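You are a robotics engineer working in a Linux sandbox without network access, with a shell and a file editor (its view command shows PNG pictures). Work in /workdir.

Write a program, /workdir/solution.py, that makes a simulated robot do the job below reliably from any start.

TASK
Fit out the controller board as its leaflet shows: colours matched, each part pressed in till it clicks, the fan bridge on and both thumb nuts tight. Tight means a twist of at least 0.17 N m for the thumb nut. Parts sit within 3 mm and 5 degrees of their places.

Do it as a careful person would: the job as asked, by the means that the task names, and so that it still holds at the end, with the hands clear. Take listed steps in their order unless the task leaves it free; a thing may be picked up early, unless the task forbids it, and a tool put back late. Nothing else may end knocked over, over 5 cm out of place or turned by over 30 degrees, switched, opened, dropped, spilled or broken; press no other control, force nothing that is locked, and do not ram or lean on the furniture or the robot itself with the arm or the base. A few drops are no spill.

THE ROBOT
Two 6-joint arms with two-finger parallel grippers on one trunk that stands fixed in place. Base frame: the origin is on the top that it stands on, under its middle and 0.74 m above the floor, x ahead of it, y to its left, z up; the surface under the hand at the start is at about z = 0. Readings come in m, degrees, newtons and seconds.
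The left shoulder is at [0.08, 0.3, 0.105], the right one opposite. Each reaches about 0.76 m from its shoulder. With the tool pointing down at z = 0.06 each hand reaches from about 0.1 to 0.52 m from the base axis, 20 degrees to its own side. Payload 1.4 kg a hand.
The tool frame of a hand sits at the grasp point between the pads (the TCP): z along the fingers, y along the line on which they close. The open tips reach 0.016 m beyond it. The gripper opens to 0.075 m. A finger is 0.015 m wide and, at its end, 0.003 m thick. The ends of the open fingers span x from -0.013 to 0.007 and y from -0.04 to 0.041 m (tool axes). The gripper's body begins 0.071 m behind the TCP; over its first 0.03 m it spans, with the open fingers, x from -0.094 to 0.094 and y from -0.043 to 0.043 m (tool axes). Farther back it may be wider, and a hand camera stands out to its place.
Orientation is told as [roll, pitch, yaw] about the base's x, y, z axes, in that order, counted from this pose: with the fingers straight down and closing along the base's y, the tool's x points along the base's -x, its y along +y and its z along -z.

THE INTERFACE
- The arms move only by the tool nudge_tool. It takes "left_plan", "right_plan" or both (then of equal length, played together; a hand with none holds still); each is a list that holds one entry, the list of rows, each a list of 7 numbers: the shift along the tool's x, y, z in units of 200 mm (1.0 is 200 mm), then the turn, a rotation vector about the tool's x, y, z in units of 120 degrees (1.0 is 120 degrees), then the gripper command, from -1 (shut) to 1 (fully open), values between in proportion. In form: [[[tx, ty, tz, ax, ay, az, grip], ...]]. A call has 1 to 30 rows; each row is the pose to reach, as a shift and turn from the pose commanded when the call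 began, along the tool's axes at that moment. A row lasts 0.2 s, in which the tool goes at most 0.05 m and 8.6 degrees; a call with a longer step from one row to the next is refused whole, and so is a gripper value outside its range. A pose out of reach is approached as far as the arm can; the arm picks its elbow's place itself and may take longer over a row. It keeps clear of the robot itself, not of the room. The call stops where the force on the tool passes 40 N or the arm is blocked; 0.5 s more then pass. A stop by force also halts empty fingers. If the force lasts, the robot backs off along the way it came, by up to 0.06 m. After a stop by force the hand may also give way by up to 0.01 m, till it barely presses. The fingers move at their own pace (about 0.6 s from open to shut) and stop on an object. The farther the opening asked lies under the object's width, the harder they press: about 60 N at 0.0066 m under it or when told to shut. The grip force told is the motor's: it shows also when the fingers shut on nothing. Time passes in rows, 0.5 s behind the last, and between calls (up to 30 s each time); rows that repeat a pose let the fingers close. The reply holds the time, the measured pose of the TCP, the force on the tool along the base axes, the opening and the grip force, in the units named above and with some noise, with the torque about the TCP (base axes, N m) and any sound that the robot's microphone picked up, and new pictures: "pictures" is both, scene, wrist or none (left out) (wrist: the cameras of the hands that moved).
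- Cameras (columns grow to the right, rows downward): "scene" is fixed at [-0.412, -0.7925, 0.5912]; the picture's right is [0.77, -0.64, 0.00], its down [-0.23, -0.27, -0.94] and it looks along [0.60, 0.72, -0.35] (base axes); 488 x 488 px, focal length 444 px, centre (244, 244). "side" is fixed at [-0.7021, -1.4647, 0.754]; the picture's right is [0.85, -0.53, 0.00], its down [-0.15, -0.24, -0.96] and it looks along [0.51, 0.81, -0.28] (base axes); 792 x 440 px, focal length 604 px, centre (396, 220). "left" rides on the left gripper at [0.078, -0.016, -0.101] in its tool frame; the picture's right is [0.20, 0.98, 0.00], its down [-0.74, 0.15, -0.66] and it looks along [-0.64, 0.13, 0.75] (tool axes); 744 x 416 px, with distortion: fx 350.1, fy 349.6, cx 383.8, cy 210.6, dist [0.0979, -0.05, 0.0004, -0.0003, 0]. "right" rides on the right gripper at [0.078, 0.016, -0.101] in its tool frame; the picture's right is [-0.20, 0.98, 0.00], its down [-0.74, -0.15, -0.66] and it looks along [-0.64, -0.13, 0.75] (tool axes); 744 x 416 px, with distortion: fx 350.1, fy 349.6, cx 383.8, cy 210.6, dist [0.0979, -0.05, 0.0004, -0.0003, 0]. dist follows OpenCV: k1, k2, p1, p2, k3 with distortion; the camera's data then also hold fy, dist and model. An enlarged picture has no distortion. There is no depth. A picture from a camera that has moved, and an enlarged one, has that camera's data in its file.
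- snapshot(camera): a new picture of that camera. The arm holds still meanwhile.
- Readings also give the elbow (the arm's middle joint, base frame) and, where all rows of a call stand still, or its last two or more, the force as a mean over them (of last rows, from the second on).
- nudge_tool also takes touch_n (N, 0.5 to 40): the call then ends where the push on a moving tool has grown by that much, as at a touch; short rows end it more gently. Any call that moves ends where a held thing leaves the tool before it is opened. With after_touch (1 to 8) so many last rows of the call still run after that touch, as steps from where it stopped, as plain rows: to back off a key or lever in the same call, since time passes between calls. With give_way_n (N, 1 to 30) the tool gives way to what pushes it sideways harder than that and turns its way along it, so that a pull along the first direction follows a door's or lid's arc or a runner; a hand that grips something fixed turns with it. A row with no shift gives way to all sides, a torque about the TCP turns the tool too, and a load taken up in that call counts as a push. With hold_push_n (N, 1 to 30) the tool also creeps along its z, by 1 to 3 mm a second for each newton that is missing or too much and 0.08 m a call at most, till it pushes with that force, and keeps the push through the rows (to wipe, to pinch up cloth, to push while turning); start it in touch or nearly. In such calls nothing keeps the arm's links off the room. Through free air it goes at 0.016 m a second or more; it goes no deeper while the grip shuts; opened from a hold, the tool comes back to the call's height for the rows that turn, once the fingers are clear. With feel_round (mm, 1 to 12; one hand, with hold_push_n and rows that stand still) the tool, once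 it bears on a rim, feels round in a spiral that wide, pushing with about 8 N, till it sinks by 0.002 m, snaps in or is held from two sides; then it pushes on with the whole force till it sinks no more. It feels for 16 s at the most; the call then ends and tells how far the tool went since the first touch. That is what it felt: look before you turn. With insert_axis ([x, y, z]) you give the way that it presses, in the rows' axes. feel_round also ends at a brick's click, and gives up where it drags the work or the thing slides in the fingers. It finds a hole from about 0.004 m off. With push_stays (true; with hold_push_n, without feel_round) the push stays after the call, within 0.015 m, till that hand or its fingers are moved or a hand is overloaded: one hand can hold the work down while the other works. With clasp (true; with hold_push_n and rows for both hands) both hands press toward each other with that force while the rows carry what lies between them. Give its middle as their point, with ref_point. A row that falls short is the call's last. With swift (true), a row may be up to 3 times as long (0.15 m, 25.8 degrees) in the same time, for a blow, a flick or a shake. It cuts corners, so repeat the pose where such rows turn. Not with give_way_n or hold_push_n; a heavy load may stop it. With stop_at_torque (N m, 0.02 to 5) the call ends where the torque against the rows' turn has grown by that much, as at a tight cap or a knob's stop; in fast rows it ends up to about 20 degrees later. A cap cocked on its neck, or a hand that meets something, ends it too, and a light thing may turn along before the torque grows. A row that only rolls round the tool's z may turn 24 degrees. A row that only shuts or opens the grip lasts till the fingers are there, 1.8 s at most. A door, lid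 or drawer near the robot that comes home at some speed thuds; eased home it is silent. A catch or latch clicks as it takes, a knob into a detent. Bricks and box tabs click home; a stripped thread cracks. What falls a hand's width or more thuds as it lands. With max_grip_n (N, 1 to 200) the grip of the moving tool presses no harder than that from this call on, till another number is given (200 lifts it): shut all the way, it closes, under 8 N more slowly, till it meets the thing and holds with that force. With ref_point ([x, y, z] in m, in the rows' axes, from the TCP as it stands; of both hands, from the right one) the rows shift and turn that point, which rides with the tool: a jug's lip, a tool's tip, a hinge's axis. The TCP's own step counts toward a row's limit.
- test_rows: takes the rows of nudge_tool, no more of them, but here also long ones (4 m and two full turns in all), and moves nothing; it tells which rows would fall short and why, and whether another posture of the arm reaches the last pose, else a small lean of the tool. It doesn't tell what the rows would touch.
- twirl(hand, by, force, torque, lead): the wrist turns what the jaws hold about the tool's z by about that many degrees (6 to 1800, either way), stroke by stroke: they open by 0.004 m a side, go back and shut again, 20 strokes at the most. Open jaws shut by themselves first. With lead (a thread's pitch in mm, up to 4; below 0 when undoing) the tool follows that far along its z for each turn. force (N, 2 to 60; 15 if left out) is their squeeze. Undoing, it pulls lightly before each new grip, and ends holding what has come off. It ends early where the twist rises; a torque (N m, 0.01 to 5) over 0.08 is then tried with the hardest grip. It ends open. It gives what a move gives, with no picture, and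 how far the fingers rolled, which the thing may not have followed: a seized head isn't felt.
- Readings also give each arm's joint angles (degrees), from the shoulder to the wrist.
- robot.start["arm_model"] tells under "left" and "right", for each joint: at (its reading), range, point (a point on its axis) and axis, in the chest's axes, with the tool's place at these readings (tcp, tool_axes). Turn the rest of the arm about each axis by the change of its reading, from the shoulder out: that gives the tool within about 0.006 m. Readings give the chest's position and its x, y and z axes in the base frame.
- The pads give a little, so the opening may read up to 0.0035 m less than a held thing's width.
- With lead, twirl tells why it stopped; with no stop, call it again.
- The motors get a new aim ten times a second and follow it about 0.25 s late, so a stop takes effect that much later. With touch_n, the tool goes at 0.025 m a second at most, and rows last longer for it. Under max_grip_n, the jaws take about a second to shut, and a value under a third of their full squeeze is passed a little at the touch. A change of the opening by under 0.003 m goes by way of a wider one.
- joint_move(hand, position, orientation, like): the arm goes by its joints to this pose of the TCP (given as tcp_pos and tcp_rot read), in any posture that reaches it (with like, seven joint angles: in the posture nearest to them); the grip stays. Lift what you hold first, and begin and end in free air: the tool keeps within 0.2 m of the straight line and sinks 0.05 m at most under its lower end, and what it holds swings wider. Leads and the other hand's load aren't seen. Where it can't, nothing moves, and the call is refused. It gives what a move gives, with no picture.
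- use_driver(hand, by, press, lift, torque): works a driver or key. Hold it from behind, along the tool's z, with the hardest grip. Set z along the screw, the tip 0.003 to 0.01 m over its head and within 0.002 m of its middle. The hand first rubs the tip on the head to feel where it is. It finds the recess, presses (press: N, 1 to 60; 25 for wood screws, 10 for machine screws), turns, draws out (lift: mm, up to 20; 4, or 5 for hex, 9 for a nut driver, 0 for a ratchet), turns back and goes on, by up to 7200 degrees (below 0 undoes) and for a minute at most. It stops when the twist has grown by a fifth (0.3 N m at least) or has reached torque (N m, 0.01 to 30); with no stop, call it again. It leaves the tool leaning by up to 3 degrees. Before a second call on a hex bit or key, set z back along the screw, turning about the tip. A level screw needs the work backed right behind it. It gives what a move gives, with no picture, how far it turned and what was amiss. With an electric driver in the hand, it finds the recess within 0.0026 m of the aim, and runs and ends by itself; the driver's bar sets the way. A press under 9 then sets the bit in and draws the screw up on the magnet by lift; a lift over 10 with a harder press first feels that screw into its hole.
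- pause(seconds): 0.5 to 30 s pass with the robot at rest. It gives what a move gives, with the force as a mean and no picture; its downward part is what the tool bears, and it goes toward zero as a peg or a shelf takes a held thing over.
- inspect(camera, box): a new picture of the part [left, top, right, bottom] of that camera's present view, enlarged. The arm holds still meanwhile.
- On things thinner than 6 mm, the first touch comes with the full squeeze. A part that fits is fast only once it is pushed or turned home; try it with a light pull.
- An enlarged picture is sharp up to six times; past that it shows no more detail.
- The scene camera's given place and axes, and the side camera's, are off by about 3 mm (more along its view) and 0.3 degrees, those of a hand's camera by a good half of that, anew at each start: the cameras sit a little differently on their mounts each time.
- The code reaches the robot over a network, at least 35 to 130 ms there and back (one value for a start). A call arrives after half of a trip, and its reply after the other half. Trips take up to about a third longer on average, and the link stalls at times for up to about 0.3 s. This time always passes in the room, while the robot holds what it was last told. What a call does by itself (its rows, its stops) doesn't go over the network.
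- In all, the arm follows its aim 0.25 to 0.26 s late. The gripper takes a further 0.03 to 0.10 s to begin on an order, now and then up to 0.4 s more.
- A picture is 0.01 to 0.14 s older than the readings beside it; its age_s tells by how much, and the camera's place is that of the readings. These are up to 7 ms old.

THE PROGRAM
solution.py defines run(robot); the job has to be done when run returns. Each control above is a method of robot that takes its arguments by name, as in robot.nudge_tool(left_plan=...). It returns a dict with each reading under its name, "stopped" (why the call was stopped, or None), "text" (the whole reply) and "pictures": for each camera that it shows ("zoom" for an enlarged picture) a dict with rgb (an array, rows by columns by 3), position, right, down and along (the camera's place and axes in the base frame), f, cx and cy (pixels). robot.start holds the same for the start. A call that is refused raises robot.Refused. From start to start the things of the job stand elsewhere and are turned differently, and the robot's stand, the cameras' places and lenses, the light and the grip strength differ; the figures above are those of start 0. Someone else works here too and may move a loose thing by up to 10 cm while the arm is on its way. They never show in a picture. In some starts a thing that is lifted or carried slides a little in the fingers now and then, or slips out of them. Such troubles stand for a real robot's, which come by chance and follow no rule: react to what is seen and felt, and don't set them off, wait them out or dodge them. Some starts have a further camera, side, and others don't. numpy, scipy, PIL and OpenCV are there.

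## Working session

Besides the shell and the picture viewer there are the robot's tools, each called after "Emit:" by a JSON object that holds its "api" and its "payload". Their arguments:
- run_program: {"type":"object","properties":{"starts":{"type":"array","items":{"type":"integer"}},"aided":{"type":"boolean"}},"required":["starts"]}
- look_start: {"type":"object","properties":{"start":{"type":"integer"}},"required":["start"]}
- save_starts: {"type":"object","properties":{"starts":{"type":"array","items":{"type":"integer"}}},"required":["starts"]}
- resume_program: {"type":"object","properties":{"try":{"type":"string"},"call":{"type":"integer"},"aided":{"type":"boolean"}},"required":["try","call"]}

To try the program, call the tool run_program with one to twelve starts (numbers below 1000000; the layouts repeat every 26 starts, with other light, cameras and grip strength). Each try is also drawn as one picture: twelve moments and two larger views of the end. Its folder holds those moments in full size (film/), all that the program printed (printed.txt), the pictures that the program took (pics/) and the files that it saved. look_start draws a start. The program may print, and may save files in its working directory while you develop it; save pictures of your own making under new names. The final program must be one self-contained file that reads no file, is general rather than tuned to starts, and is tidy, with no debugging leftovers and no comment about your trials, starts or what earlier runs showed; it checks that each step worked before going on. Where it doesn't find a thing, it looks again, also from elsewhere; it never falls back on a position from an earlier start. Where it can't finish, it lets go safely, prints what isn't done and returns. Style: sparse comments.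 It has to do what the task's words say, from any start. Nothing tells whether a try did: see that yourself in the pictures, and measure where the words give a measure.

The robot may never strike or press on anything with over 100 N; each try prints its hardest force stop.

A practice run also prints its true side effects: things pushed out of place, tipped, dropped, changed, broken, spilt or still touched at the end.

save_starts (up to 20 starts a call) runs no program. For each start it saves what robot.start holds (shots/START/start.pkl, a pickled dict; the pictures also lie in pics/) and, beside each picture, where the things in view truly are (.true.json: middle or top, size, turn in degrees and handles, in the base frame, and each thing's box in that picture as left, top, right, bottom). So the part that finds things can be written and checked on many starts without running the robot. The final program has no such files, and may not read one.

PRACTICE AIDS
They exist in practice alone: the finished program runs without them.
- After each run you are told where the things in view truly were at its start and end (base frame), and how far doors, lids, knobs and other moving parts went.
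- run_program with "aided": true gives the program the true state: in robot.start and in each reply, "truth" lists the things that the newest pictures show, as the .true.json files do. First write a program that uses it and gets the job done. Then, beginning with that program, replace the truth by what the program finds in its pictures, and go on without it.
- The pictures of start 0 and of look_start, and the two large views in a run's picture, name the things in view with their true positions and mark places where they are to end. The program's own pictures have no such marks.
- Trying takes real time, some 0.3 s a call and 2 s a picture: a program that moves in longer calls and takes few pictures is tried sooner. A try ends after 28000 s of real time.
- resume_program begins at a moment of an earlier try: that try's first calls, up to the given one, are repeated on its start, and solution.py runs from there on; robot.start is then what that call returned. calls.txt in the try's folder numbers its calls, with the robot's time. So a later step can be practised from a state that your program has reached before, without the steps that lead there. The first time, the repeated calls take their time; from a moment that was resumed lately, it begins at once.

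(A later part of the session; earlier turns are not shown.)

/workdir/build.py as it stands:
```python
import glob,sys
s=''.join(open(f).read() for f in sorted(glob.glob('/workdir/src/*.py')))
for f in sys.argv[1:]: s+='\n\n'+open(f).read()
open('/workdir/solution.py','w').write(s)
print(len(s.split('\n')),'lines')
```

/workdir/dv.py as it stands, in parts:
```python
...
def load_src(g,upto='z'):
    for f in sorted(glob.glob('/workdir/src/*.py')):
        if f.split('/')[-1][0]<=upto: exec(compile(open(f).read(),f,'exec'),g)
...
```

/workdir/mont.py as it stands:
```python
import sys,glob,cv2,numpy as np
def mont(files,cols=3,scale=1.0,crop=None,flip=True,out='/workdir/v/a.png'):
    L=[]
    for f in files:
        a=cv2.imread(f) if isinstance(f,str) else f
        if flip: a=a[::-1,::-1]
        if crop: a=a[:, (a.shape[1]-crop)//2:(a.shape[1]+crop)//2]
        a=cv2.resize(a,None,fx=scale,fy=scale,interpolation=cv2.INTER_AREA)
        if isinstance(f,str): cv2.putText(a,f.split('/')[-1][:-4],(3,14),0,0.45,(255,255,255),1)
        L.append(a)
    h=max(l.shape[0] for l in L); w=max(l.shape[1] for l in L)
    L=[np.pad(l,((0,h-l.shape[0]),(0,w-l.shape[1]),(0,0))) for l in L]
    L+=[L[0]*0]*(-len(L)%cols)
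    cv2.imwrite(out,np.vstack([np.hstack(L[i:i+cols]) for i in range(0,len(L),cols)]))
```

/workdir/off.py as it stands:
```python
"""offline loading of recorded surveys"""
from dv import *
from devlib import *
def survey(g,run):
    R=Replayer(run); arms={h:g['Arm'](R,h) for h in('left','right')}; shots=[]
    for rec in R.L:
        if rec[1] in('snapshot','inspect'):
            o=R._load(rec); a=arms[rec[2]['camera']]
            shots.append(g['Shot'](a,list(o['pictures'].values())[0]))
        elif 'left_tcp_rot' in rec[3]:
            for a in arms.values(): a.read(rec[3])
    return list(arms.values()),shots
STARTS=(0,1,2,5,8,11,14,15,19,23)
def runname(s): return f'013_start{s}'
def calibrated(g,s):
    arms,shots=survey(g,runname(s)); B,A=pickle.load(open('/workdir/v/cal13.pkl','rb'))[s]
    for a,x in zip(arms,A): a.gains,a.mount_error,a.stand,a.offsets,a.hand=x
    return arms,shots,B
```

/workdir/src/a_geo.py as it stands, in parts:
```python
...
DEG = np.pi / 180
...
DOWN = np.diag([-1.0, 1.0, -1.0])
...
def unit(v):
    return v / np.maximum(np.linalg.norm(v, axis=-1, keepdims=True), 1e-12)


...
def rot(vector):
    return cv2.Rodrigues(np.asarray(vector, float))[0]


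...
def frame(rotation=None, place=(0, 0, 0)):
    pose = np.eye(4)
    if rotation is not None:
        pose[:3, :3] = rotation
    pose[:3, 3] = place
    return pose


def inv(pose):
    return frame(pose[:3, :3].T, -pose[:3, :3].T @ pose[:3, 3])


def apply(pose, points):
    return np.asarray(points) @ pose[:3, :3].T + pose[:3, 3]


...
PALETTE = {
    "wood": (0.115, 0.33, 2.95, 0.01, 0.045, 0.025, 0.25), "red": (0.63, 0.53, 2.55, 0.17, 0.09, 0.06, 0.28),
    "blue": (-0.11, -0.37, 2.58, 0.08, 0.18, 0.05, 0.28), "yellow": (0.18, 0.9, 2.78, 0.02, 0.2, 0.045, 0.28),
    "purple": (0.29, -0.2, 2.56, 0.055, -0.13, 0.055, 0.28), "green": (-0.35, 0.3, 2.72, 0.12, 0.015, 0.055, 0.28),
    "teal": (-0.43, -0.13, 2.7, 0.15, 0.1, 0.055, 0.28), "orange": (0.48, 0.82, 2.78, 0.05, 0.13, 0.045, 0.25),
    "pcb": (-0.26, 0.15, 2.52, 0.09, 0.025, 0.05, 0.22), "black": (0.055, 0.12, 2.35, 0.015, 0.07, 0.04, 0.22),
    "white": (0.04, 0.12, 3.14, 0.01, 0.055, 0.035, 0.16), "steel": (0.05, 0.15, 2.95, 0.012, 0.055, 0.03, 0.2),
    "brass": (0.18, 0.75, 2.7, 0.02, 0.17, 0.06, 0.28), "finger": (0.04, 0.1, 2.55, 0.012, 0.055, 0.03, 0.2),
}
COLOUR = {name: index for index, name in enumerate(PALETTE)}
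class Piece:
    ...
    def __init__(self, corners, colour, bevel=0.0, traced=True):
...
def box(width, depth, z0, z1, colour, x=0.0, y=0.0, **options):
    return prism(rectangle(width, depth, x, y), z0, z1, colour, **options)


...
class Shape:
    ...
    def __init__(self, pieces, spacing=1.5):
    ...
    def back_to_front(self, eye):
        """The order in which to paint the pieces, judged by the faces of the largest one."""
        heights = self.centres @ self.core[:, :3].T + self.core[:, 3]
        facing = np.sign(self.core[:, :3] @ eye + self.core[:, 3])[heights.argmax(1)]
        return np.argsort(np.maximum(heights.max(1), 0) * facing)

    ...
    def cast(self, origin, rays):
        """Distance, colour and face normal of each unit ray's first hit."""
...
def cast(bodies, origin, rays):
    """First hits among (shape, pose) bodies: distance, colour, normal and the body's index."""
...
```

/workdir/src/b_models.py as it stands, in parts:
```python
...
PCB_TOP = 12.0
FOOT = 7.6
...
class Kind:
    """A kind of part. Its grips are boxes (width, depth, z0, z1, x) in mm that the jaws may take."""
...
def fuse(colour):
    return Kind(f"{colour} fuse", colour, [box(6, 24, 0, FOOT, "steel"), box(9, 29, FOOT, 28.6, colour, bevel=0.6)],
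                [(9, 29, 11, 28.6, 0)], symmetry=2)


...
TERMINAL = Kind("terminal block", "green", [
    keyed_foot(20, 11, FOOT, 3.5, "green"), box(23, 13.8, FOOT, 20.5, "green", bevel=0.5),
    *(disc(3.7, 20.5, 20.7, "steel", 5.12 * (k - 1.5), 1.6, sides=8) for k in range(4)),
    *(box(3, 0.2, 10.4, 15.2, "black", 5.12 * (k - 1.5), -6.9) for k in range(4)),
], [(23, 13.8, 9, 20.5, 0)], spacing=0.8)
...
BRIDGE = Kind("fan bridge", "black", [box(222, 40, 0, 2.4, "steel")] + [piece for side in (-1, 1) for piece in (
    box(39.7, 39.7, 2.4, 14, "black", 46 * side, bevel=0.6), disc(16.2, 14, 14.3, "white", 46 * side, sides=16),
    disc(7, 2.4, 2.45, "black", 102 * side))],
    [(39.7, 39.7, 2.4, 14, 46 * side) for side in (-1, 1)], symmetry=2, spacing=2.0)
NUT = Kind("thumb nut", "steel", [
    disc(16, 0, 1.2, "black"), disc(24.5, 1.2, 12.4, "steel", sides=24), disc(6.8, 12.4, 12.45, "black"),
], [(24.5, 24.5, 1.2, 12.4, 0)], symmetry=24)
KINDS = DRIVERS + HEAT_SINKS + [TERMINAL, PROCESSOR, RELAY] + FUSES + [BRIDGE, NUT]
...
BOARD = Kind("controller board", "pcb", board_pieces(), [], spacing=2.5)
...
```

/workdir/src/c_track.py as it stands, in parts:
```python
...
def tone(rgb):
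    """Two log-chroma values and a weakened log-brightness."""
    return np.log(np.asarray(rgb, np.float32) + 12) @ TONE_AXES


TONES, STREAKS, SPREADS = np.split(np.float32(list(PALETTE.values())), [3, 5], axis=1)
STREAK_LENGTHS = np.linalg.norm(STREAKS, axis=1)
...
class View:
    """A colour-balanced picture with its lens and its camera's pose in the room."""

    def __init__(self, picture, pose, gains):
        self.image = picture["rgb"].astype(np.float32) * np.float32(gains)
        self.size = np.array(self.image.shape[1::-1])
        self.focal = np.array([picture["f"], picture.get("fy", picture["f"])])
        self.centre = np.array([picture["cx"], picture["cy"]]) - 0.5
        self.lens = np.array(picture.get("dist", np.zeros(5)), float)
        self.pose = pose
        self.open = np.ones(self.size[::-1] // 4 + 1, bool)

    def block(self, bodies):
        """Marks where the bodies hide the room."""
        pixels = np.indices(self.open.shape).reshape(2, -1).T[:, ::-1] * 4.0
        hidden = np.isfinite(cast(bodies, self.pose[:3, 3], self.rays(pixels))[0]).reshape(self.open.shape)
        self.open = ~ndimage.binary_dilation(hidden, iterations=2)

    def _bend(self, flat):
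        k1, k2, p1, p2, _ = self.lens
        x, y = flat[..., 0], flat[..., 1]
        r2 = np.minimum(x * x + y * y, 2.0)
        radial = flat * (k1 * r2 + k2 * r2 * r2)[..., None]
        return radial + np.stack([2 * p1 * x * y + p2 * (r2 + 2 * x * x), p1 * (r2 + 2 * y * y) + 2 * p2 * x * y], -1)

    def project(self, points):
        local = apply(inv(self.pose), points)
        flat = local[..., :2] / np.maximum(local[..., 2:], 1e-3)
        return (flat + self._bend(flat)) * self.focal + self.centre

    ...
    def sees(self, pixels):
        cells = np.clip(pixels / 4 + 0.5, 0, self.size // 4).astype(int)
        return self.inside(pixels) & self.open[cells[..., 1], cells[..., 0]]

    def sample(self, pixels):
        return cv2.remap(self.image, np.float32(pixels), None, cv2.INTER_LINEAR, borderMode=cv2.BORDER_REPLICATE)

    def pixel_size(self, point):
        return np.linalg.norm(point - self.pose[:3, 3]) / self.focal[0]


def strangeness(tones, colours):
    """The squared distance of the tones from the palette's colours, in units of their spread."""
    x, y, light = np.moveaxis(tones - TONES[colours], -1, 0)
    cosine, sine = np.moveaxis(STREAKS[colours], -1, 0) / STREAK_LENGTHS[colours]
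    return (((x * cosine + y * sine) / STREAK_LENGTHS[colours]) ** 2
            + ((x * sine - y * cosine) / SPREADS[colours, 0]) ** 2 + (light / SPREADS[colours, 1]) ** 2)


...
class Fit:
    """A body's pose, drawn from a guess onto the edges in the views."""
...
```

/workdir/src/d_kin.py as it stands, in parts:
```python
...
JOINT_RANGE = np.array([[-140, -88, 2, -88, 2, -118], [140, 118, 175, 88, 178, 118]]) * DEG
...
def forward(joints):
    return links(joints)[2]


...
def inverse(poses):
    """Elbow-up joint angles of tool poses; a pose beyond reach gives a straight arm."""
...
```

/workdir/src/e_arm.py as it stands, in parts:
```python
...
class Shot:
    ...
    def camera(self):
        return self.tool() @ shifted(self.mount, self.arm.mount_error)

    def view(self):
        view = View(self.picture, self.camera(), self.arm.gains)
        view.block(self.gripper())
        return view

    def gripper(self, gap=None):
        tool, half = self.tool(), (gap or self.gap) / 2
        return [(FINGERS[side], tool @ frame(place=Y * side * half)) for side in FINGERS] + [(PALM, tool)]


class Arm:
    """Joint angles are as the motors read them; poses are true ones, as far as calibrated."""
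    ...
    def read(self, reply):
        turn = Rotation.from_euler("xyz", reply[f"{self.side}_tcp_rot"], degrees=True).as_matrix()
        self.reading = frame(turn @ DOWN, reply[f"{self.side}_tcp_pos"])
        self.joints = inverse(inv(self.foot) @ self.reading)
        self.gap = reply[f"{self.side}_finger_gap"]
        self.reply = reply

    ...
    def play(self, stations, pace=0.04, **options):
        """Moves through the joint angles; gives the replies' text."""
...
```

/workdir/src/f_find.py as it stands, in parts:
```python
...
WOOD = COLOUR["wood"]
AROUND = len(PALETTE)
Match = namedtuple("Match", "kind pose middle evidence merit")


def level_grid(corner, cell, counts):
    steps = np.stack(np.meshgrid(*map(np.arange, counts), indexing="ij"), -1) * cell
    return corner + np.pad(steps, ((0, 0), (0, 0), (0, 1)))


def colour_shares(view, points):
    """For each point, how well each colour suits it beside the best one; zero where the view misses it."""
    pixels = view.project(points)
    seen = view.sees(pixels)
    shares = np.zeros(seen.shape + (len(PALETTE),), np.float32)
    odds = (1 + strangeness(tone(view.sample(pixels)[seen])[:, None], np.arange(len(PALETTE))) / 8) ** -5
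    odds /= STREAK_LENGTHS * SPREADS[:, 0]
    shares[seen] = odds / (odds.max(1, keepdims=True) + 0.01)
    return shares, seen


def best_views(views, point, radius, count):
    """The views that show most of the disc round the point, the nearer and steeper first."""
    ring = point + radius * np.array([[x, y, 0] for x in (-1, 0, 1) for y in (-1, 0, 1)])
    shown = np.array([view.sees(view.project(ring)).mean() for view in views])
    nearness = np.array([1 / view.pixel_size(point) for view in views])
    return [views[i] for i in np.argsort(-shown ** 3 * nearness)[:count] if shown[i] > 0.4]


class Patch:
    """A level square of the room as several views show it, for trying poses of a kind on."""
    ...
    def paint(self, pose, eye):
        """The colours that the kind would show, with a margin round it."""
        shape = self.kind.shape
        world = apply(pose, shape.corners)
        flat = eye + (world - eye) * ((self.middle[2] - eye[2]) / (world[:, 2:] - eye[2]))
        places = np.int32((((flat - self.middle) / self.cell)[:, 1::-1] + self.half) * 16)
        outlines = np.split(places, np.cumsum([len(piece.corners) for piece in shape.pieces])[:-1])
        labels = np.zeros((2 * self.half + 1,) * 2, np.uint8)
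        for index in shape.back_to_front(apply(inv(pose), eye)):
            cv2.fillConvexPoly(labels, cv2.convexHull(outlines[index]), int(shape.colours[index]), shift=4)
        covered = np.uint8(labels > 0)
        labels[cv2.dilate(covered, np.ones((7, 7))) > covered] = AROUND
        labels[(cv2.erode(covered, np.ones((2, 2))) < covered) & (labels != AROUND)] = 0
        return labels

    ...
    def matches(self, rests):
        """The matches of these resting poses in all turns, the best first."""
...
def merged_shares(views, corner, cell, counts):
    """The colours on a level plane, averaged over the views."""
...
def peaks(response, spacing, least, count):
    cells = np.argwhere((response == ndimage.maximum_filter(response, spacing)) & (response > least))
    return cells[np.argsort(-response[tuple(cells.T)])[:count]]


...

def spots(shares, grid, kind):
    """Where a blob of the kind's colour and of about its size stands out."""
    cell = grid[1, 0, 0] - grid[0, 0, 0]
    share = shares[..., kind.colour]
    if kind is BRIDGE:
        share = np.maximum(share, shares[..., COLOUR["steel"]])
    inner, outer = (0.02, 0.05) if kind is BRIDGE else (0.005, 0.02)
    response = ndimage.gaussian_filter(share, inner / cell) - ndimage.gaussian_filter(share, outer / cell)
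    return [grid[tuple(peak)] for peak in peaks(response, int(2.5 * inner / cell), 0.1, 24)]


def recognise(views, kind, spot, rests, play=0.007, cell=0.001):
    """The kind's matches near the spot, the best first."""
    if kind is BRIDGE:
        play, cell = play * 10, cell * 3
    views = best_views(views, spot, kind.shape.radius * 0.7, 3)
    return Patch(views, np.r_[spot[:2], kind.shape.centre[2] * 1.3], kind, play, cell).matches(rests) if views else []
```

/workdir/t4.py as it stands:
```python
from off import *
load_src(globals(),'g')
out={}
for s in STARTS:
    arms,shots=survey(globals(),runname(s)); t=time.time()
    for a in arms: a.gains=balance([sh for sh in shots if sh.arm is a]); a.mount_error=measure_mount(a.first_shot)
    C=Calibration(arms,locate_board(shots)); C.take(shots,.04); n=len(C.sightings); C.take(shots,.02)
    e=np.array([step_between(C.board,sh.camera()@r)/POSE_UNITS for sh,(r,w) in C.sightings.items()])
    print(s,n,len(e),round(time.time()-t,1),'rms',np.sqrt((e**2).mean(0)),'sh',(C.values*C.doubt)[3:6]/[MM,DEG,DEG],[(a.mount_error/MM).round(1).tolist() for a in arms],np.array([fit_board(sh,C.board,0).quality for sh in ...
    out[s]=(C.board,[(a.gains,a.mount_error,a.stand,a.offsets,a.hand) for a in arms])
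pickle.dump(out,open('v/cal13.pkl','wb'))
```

View /workdir/v/a.png

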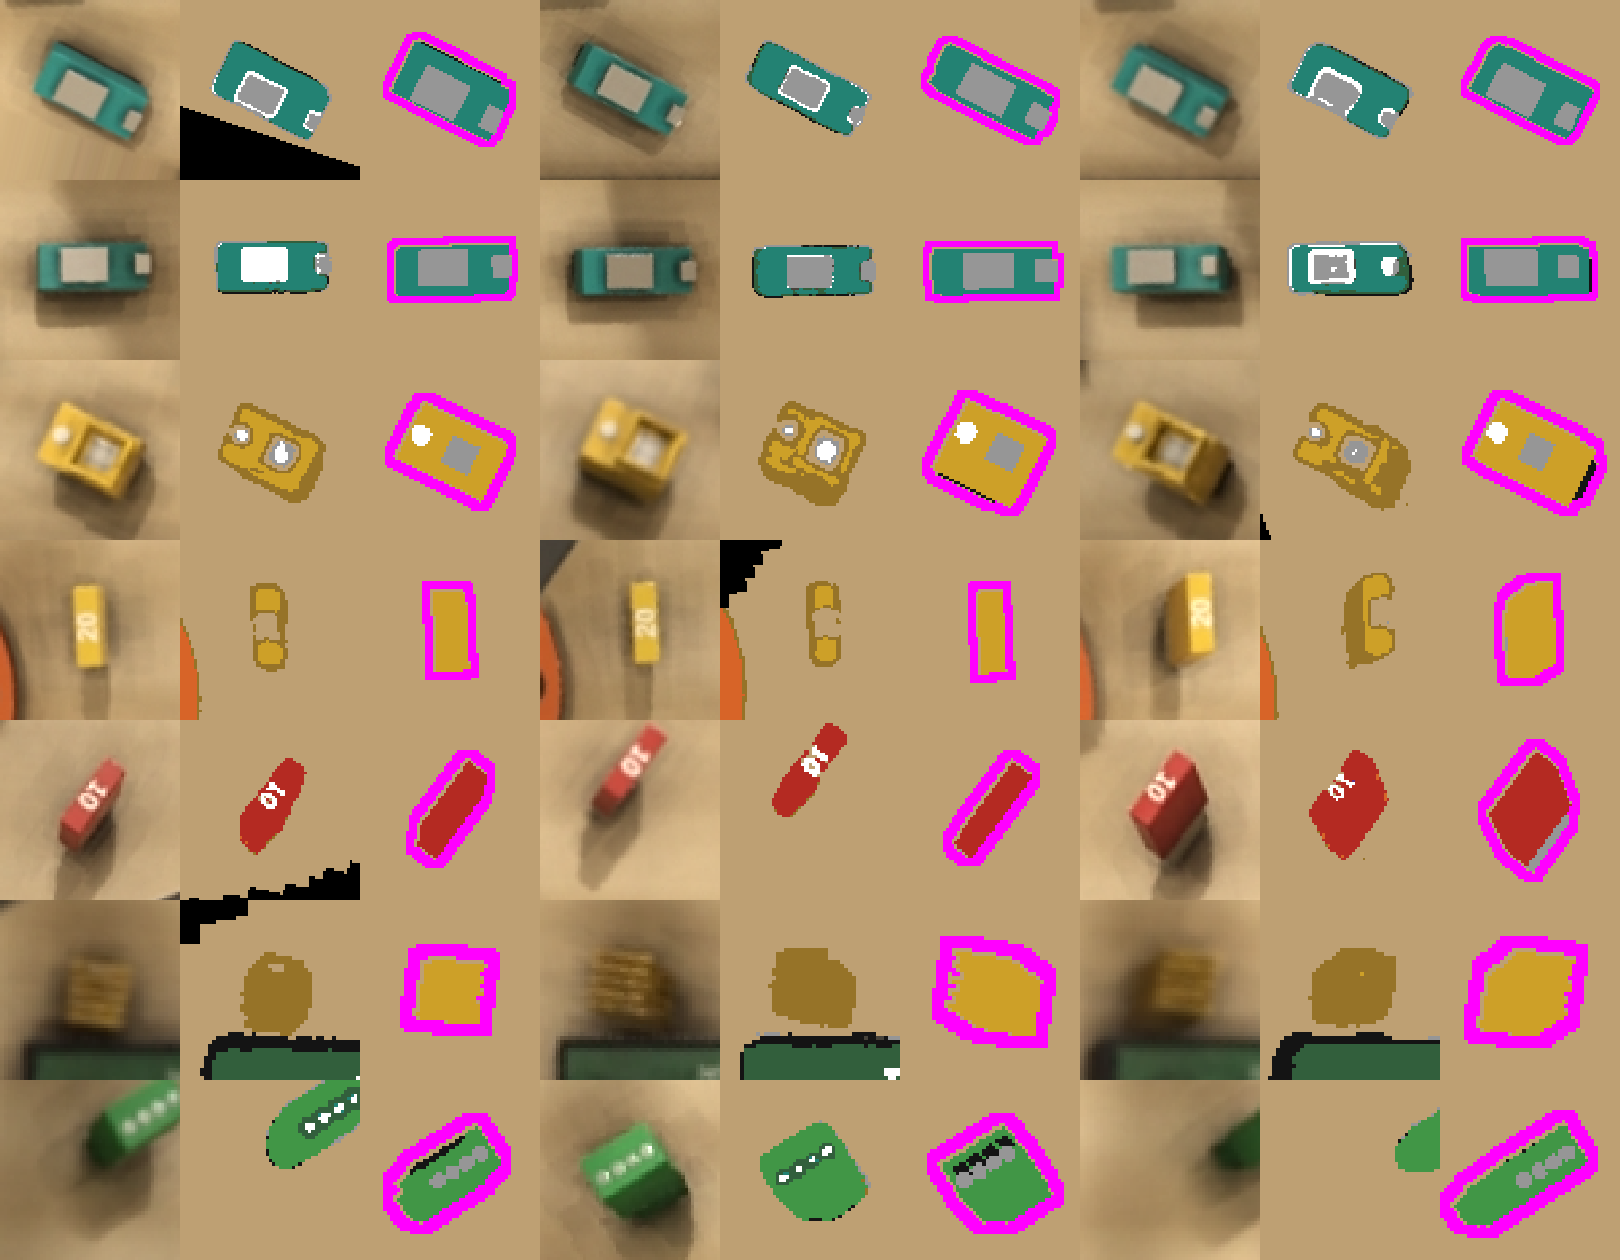

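```bash
cd /workdir && python - <<'EOF'
s=open('src/a_geo.py').read()
s=s.replace('''    "brass": (0.18, 0.75, 2.7, 0.02, 0.17, 0.06, 0.28), "finger"''','''    "finger"''').replace('"yellow": (0.18, 0.9, 2.78, 0.02, 0.2, 0.045, 0.28)','"yellow": (0.18, 0.85, 2.72, 0.02, 0.2, 0.045, 0.3)')
open('src/a_geo.py','w').write(s)
s=open('src/b_models.py').read()
s=s.replace('"brass"','"yellow"')
s=s.replace('''    return Kind(f"{colour} fuse", colour, [box(6, 24, 0, FOOT, "steel"), box(9, 29, FOOT, 28.6, colour, bevel=0.6)],
                [(9, 29, 11, 28.6, 0)], symmetry=2)''','''    label = box(6, 10, 28.6, 28.65, "wood", traced=False)
    return Kind(f"{colour} fuse", colour, [box(6, 24, 0, FOOT, "steel"), box(9, 29, FOOT, 28.6, colour, bevel=0.6), label],
                [(9, 29, 11, 28.6, 0)], symmetry=2)''')
open('src/b_models.py','w').write(s)
s=open('src/f_find.py').read()
s=s.replace("labels[(cv2.erode(covered, np.ones((2, 2))) < covered) & (labels != AROUND)] = 0","labels[cv2.erode(covered, CROSS) < covered] = 0")
s=s.replace("AROUND = len(PALETTE)\n","AROUND = len(PALETTE)\nCROSS = cv2.getStructuringElement(cv2.MORPH_CROSS, (3, 3))\n")
s=s.replace('''        labels = np.zeros((2 * self.half + 1,) * 2, np.uint8)
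        for index in shape.back_to_front(apply(inv(pose), eye)):
            cv2.fillConvexPoly(labels, cv2.convexHull(outlines[index]), int(shape.colours[index]), shift=4)
        covered = np.uint8(labels > 0)
''','''        labels = np.full((2 * self.half + 1,) * 2, AROUND, np.uint8)
        for index in shape.back_to_front(apply(inv(pose), eye)):
            cv2.fillConvexPoly(labels, cv2.convexHull(outlines[index]), int(shape.colours[index]), shift=4)
        covered = np.uint8(labels < AROUND)
''').replace('''        labels[cv2.dilate(covered, np.ones((7, 7))) > covered] = AROUND
        labels[cv2.erode(covered, CROSS) < covered] = 0
''','''        labels[(cv2.dilate(covered, np.ones((7, 7))) == 0) | (cv2.erode(covered, CROSS) < covered)] = WOOD
''').replace('"""The colours that the kind would show, with a margin round it."""','"""The colours that the kind would show and a margin round it; wood stands for no matter."""')
a=s.index('def spots(')
s=s[:a]+'''def spots(shares, grid, kind):
    """Where a blob of the kind's colour and of about its size stands out."""
    cell = grid[1, 0, 0] - grid[0, 0, 0]
    share = shares[..., kind.colour]
    if kind is BRIDGE:
        share = np.maximum(share, shares[..., COLOUR["steel"]])
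    size = np.clip(0.3 * kind.shape.radius, 0.005, 0.02) / cell
    response = ndimage.gaussian_filter(share, size) - ndimage.gaussian_filter(share, 3 * size)
    return [grid[tuple(peak)] for peak in peaks(response, int(2.5 * size), 0.1, 24)]


def recognise(views, kind, spot, rests):
    """The kind's matches near the spot, the best first."""
    radius = kind.shape.radius
    views = best_views(views, spot, radius * 0.7, 3)
    if not views:
        return []
    middle = np.r_[spot[:2], kind.shape.centre[2] * 1.3]
    cell = max(0.9 * views[0].pixel_size(middle), radius / 36)
    return Patch(views, middle, kind, max(0.006, 0.4 * radius), cell).matches(rests)
'''
open('src/f_find.py','w').write(s)
s=open('src/c_track.py').read()
a=s.index('    def block('); b=s.index('    def _bend')
s=s[:a]+'''    def covered(self, bodies, stride):
        """Where the bodies show, a little generously, at every so many pixels."""
        counts = self.size[::-1] // stride + 1
        pixels = np.indices(counts).reshape(2, -1).T[:, ::-1] * float(stride)
        hits = np.isfinite(cast(bodies, self.pose[:3, 3], self.rays(pixels))[0])
        return ndimage.binary_dilation(hits.reshape(counts), iterations=2)

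'''+s[b:]
s=s.replace('''    def __init__(self, picture, pose, gains):''','''    def __init__(self, picture, pose, gains, gripper=()):''').replace("self.open = np.ones(self.size[::-1] // 4 + 1, bool)","self.open = ~self.covered(gripper, 4)")
open('src/c_track.py','w').write(s)
s=open('src/e_arm.py').read()
s=s.replace('''        view = View(self.picture, self.camera(), self.arm.gains)
        view.block(self.gripper())
        return view
''','''        return View(self.picture, self.camera(), self.arm.gains, self.gripper())
''')
open('src/e_arm.py','w').write(s)
s=open('src/f_find.py').read()
s=s.replace('''def colour_shares(view, points):
    """For each point, how well each colour suits it beside the best one; zero where the view misses it."""
''','''def suitability(rgb):
    """How well each colour of the palette suits the pixels, beside the best one."""
    odds = (1 + strangeness(tone(rgb)[..., None, :], np.arange(len(PALETTE))) / 8) ** -5
    odds /= STREAK_LENGTHS * SPREADS[:, 0]
    return odds / (odds.max(-1, keepdims=True) + 0.01)


def colour_shares(view, points):
''')
a=s.index("    odds = (1 + strangeness(tone(view.sample"); b=s.index("    return shares, seen")
s=s[:a]+"    shares[seen] = suitability(view.sample(pixels)[seen])\n"+s[b:]
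open('src/f_find.py','w').write(s)
EOF
cat > src/h_map.py <<'EOF'


# ---------------------------------------------------------------- what stands on the table

CELL = 0.002
MAP_CORNER = np.array([-0.2, -0.86, 0.0])
MAP = level_grid(MAP_CORNER, CELL, (480, 860))


def map_cells(points):
    cells = np.clip(((points - MAP_CORNER)[..., :2] / CELL + 0.5).astype(int), 0, np.subtract(MAP.shape[:2], 1))
    return cells[..., 0], cells[..., 1]


def widened(heights, cells):
    return cv2.dilate(heights, cv2.getStructuringElement(cv2.MORPH_ELLIPSE, (2 * cells + 1,) * 2))


def clutter_heights(views, known):
    """How high the things that aren't known can be, carved out by the sight lines that end on bare wood."""
    bare = [(suitability(view.image[::2, ::2])[..., WOOD] > 0.6)[:view.size[1] // 2, :view.size[0] // 2]
            | view.covered(known, 2)[:view.size[1] // 2, :view.size[0] // 2] for view in views]
    heights = np.zeros(MAP.shape[:2], np.float32)
    solid = np.ones(heights.shape, bool)
    for level in np.arange(0.002, 0.1, 0.004):
        points = MAP[solid] + Z * level
        seen, free = np.zeros((2, len(points)))
        for view, mask in zip(views, bare):
            pixels = view.project(points)
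            shown = view.sees(pixels)
            columns, rows = (pixels[shown] / 2 + 0.5).astype(int).T
            seen += shown
            free[shown] += mask[rows, columns]
        solid[solid] = (free <= 0.3 * seen) & ((seen > 0) | (level < 0.03))
        heights[solid] = level + 0.002
    return cv2.morphologyEx(heights, cv2.MORPH_OPEN, CROSS)


def body_heights(bodies):
    heights = np.zeros(MAP.shape[:2], np.float32)
    for shape, pose in bodies:
        corners = apply(pose, shape.corners)
        area = tuple(slice(low, high + 1) for low, high in zip(map_cells(corners.min(0)), map_cells(corners.max(0))))
        above = corners.mean(0) + 30 * Z
        rays = unit(MAP[area] - above)
        tops = above[2] + cast([(shape, pose)], above, rays.reshape(-1, 3))[0].reshape(rays.shape[:2]) * rays[..., 2]
        heights[area] = np.maximum(heights[area], tops)
    return heights
EOF
cat > t6.py <<'EOF'
from off import *
from mont import mont
load_src(globals(),'h')
ims=[]
for s in (0,8,23):
    arms,shots,B=calibrated(globals(),s); t=time.time(); V=[sh.view() for sh in shots]
    shares,grid=merged_shares(V,np.array([-.03,-.72,.012]),.002,(345,720))
    loc=apply(inv(B),grid); shares[(np.abs(loc[...,:2])<[.114,.074]).all(-1)]=0
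    F=sorted([m for k in KINDS for p in spots(shares,grid,k) for m in recognise(V,k,p,k.rests[:1])[:1]],key=lambda m:-m.merit); U=[]
    for m in F:
        if sum(u.kind is m.kind for u in U)<(4 if m.kind is TERMINAL else 2 if m.kind is NUT else 1) and all(np.linalg.norm(u.middle-m.middle)>.014 for u in U): U.append(m)
    print([(u.kind.name[:8],round(float(u.merit),2)) for u in U][-7:],time.time()-t); t=time.time()
    known=[(BOARD.shape,B)]+[(u.kind.shape,u.pose) for u in U]
    H=clutter_heights(V,known); K=body_heights(known); print(time.time()-t)
    im=cv2.applyColorMap(np.uint8(H*2500),cv2.COLORMAP_JET); im[H==0]=255; im[K>0]=np.uint8(K[K>0]*3000)[:,None]
    ims.append(cv2.resize(im,None,fx=1.4,fy=1.4,interpolation=cv2.INTER_NEAREST))
mont(ims,1,1)
EOF
python t6.py
```

```text
[('thumb nu', 0.73), ('blue hea', 0.69), ('terminal', 0.68), ('yellow d', 0.66), ('terminal', 0.63), ('terminal', 0.6), ('red fuse', 0.54)] 13.657465696334839
4.529458522796631
[('red fuse', 0.78), ('terminal', 0.77), ('terminal', 0.76), ('terminal', 0.75), ('terminal', 0.73), ('yellow f', 0.71), ('thumb nu', 0.58)] 15.027753591537476
4.821162462234497
[('processo', 0.75), ('terminal', 0.73), ('terminal', 0.64), ('yellow d', 0.63), ('thumb nu', 0.61), ('terminal', 0.57), ('fan brid', 0.43)] 13.822684288024902
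4.582295894622803
```

View /workdir/v/a.png

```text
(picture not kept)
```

```bash
cd /workdir
cat > t5.py <<'EOF'
from off import *
from mont import mont
load_src(globals(),'h')
rows=[]
for s in STARTS:
    arms,shots,B=calibrated(globals(),s); V=[sh.view() for sh in shots]; k=NUT
    shares,grid=merged_shares(V,np.array([-.03,-.72,.012]),.002,(345,720))
    loc=apply(inv(B),grid); shares[(np.abs(loc[...,:2])<[.114,.074]).all(-1)]=0
    F=sorted([m for p in spots(shares,grid,k) for m in recognise(V,k,p,k.rests[:1])[:1]],key=lambda m:-m.merit)[:4]
    for m in F:
        vs=best_views(V,m.middle,.01,3); g=level_grid(m.middle*[1,1,2]-np.array([.025,.025,0]),.0005,[100]*2)
        q=Fit(vs,k.shape,m.pose,[.002,.002,.0005,.001,.001,.001],spans=(2,1.5,1)).quality
        im=np.hstack([np.clip(v.sample(v.project(g)),0,255).astype(np.uint8) for v in (vs*3)[:3]])[...,::-1].copy()
        cv2.putText(im,f'{s} m{m.merit:.2f} q{q:.2f} {m.middle[0]:.2f} {m.middle[1]:.2f}',(2,12),0,.45,(0,0,255),1); rows.append(im)
mont(rows,4,1.2,flip=False)
EOF
python t5.py
```

```text
(no output)
```

View /workdir/v/a.png

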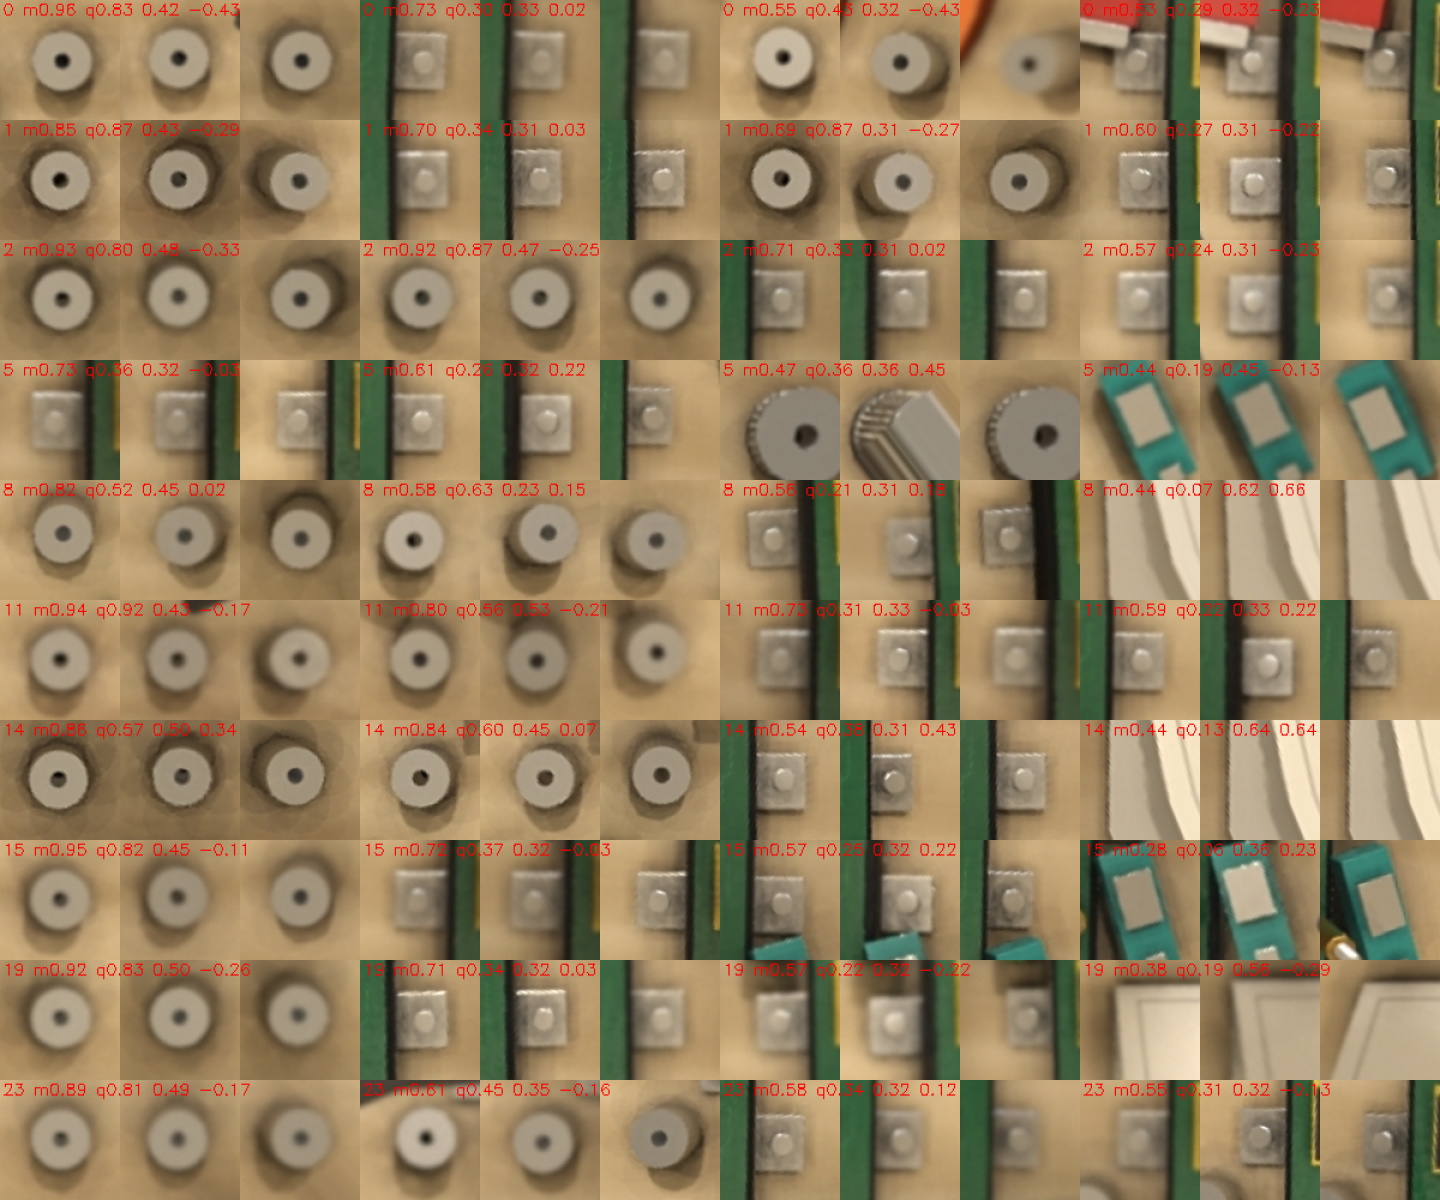

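```bash
cd /workdir && python - <<'EOF'
s=open('src/a_geo.py').read()
s=s.replace('''    "white": (0.04, 0.12, 3.14, 0.01, 0.055, 0.035, 0.16), "steel": (0.05, 0.15, 2.95, 0.012, 0.055, 0.03, 0.2),
    "finger"''','''    "pale": (0.048, 0.14, 3.02, 0.012, 0.055, 0.032, 0.22), "finger"''')
open('src/a_geo.py','w').write(s)
for f in ('src/b_models.py','src/f_find.py'):
    s=open(f).read().replace('"white"','"pale"').replace('"steel"','"pale"'); open(f,'w').write(s)
EOF
cat > x3.py <<'EOF'
import pickle
def run(robot):
    a=Arm(robot,'right'); l=Arm(robot,'left'); rng=np.random.default_rng(0)
    l.play([np.array([45,-10,90,85,90,0])*DEG]); q0=np.array([20,0,90,85,90,0])*DEG; a.play([q0]); out=[]
    while len(out)<2200:
        near=len(out)<1600
        r=rng.uniform(.04,.3) if near else rng.uniform(.25,.58); az=(rng.uniform(-70,100) if near else rng.uniform(55,110))*DEG
        yaw=az+rng.uniform(-125,125)*DEG; lean=rng.uniform(-45,33)*DEG
        T=frame(rot(Z*yaw)@DOWN@rot(Y*lean),[r*np.cos(az),r*np.sin(az),rng.uniform(.02,.12)]); q=inverse(T)
        if np.abs(forward(q)-T).max()>1e-4 or (q<JOINT_RANGE[0]+DEG).any() or (q>JOINT_RANGE[1]-DEG).any(): continue
        mid=np.r_[q[0],q0[1:5],q[5]]
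        try: t=robot.test_rows(right_plan=[a.rows([np.r_[mid[:5],mid[5]/2],mid,(mid+q)/2,q])])['text']
        except robot.Refused as e: t='REF '+str(e)
        out.append((q,t))
    pickle.dump(out,open('self.pkl','wb'))
EOF
python build.py x3.py
```

```text
1036 lines
```

Emit:
{"api": "run_program", "payload": {"starts": [0]}}

```text
start 0: the program ran to its end; ended at 276 s after 2204 calls; force stops 0; side effects: none; picture: runs/014_start0/film.png
truly, at the start (base frame, m): fan bridge middle [0.482, -0.095, 0.007], turned -80.0 degrees; red driver module middle [0.343, 0.108, 0.011], turned 56.0 degrees; red heat sink middle [0.132, -0.008, 0.009], turned 78.0 degrees; blue driver module middle [0.181, -0.225, 0.011], turned 56.0 degrees; blue heat sink middle [0.113, 0.11, 0.009], turned -151.0 degrees; yellow driver module middle [0.498, 0.196, 0.011], turned 128.0 degrees; yellow heat sink middle [0.438, 0.126, 0.009], turned 13.0 degrees; purple driver module middle [0.261, 0.064, 0.011], turned 99.0 degrees; purple heat sink middle [0.192, 0.105, 0.009], turned 91.0 degrees; terminal block middle [0.127, -0.086, 0.011], turned -100.0 degrees; terminal block middle [0.229, 0.006, 0.011], turned 126.0 degrees; terminal block middle [0.168, -0.109, 0.011], turned -132.0 degrees; terminal block middle [0.236, -0.247, 0.011], turned -32.0 degrees; processor module middle [0.439, 0.197, 0.01], turned 89.0 degrees; relay middle [0.401, -0.292, 0.016], turned 31.0 degrees; red fuse middle [0.302, -0.242, 0.005], turned 179.0 degrees
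truly, at the end (base frame, m): fan bridge middle [0.482, -0.095, 0.007], turned -80.0 degrees; red driver module middle [0.343, 0.108, 0.011], turned 56.0 degrees; red heat sink middle [0.132, -0.008, 0.009], turned 78.0 degrees; blue driver module middle [0.181, -0.225, 0.011], turned 56.0 degrees; blue heat sink middle [0.113, 0.11, 0.009], turned -151.0 degrees; yellow driver module middle [0.498, 0.196, 0.011], turned 128.0 degrees; yellow heat sink middle [0.438, 0.126, 0.009], turned 13.0 degrees; purple driver module middle [0.261, 0.064, 0.011], turned 99.0 degrees; purple heat sink middle [0.192, 0.105, 0.009], turned 91.0 degrees; terminal block middle [0.127, -0.086, 0.011], turned -100.0 degrees; terminal block middle [0.229, 0.006, 0.011], turned 126.0 degrees; terminal block middle [0.168, -0.109, 0.011], turned -132.0 degrees; terminal block middle [0.236, -0.247, 0.011], turned -32.0 degrees; processor module middle [0.439, 0.197, 0.01], turned 89.0 degrees; relay middle [0.401, -0.292, 0.016], turned 31.0 degrees; red fuse middle [0.302, -0.242, 0.005], turned 179.0 degrees
```

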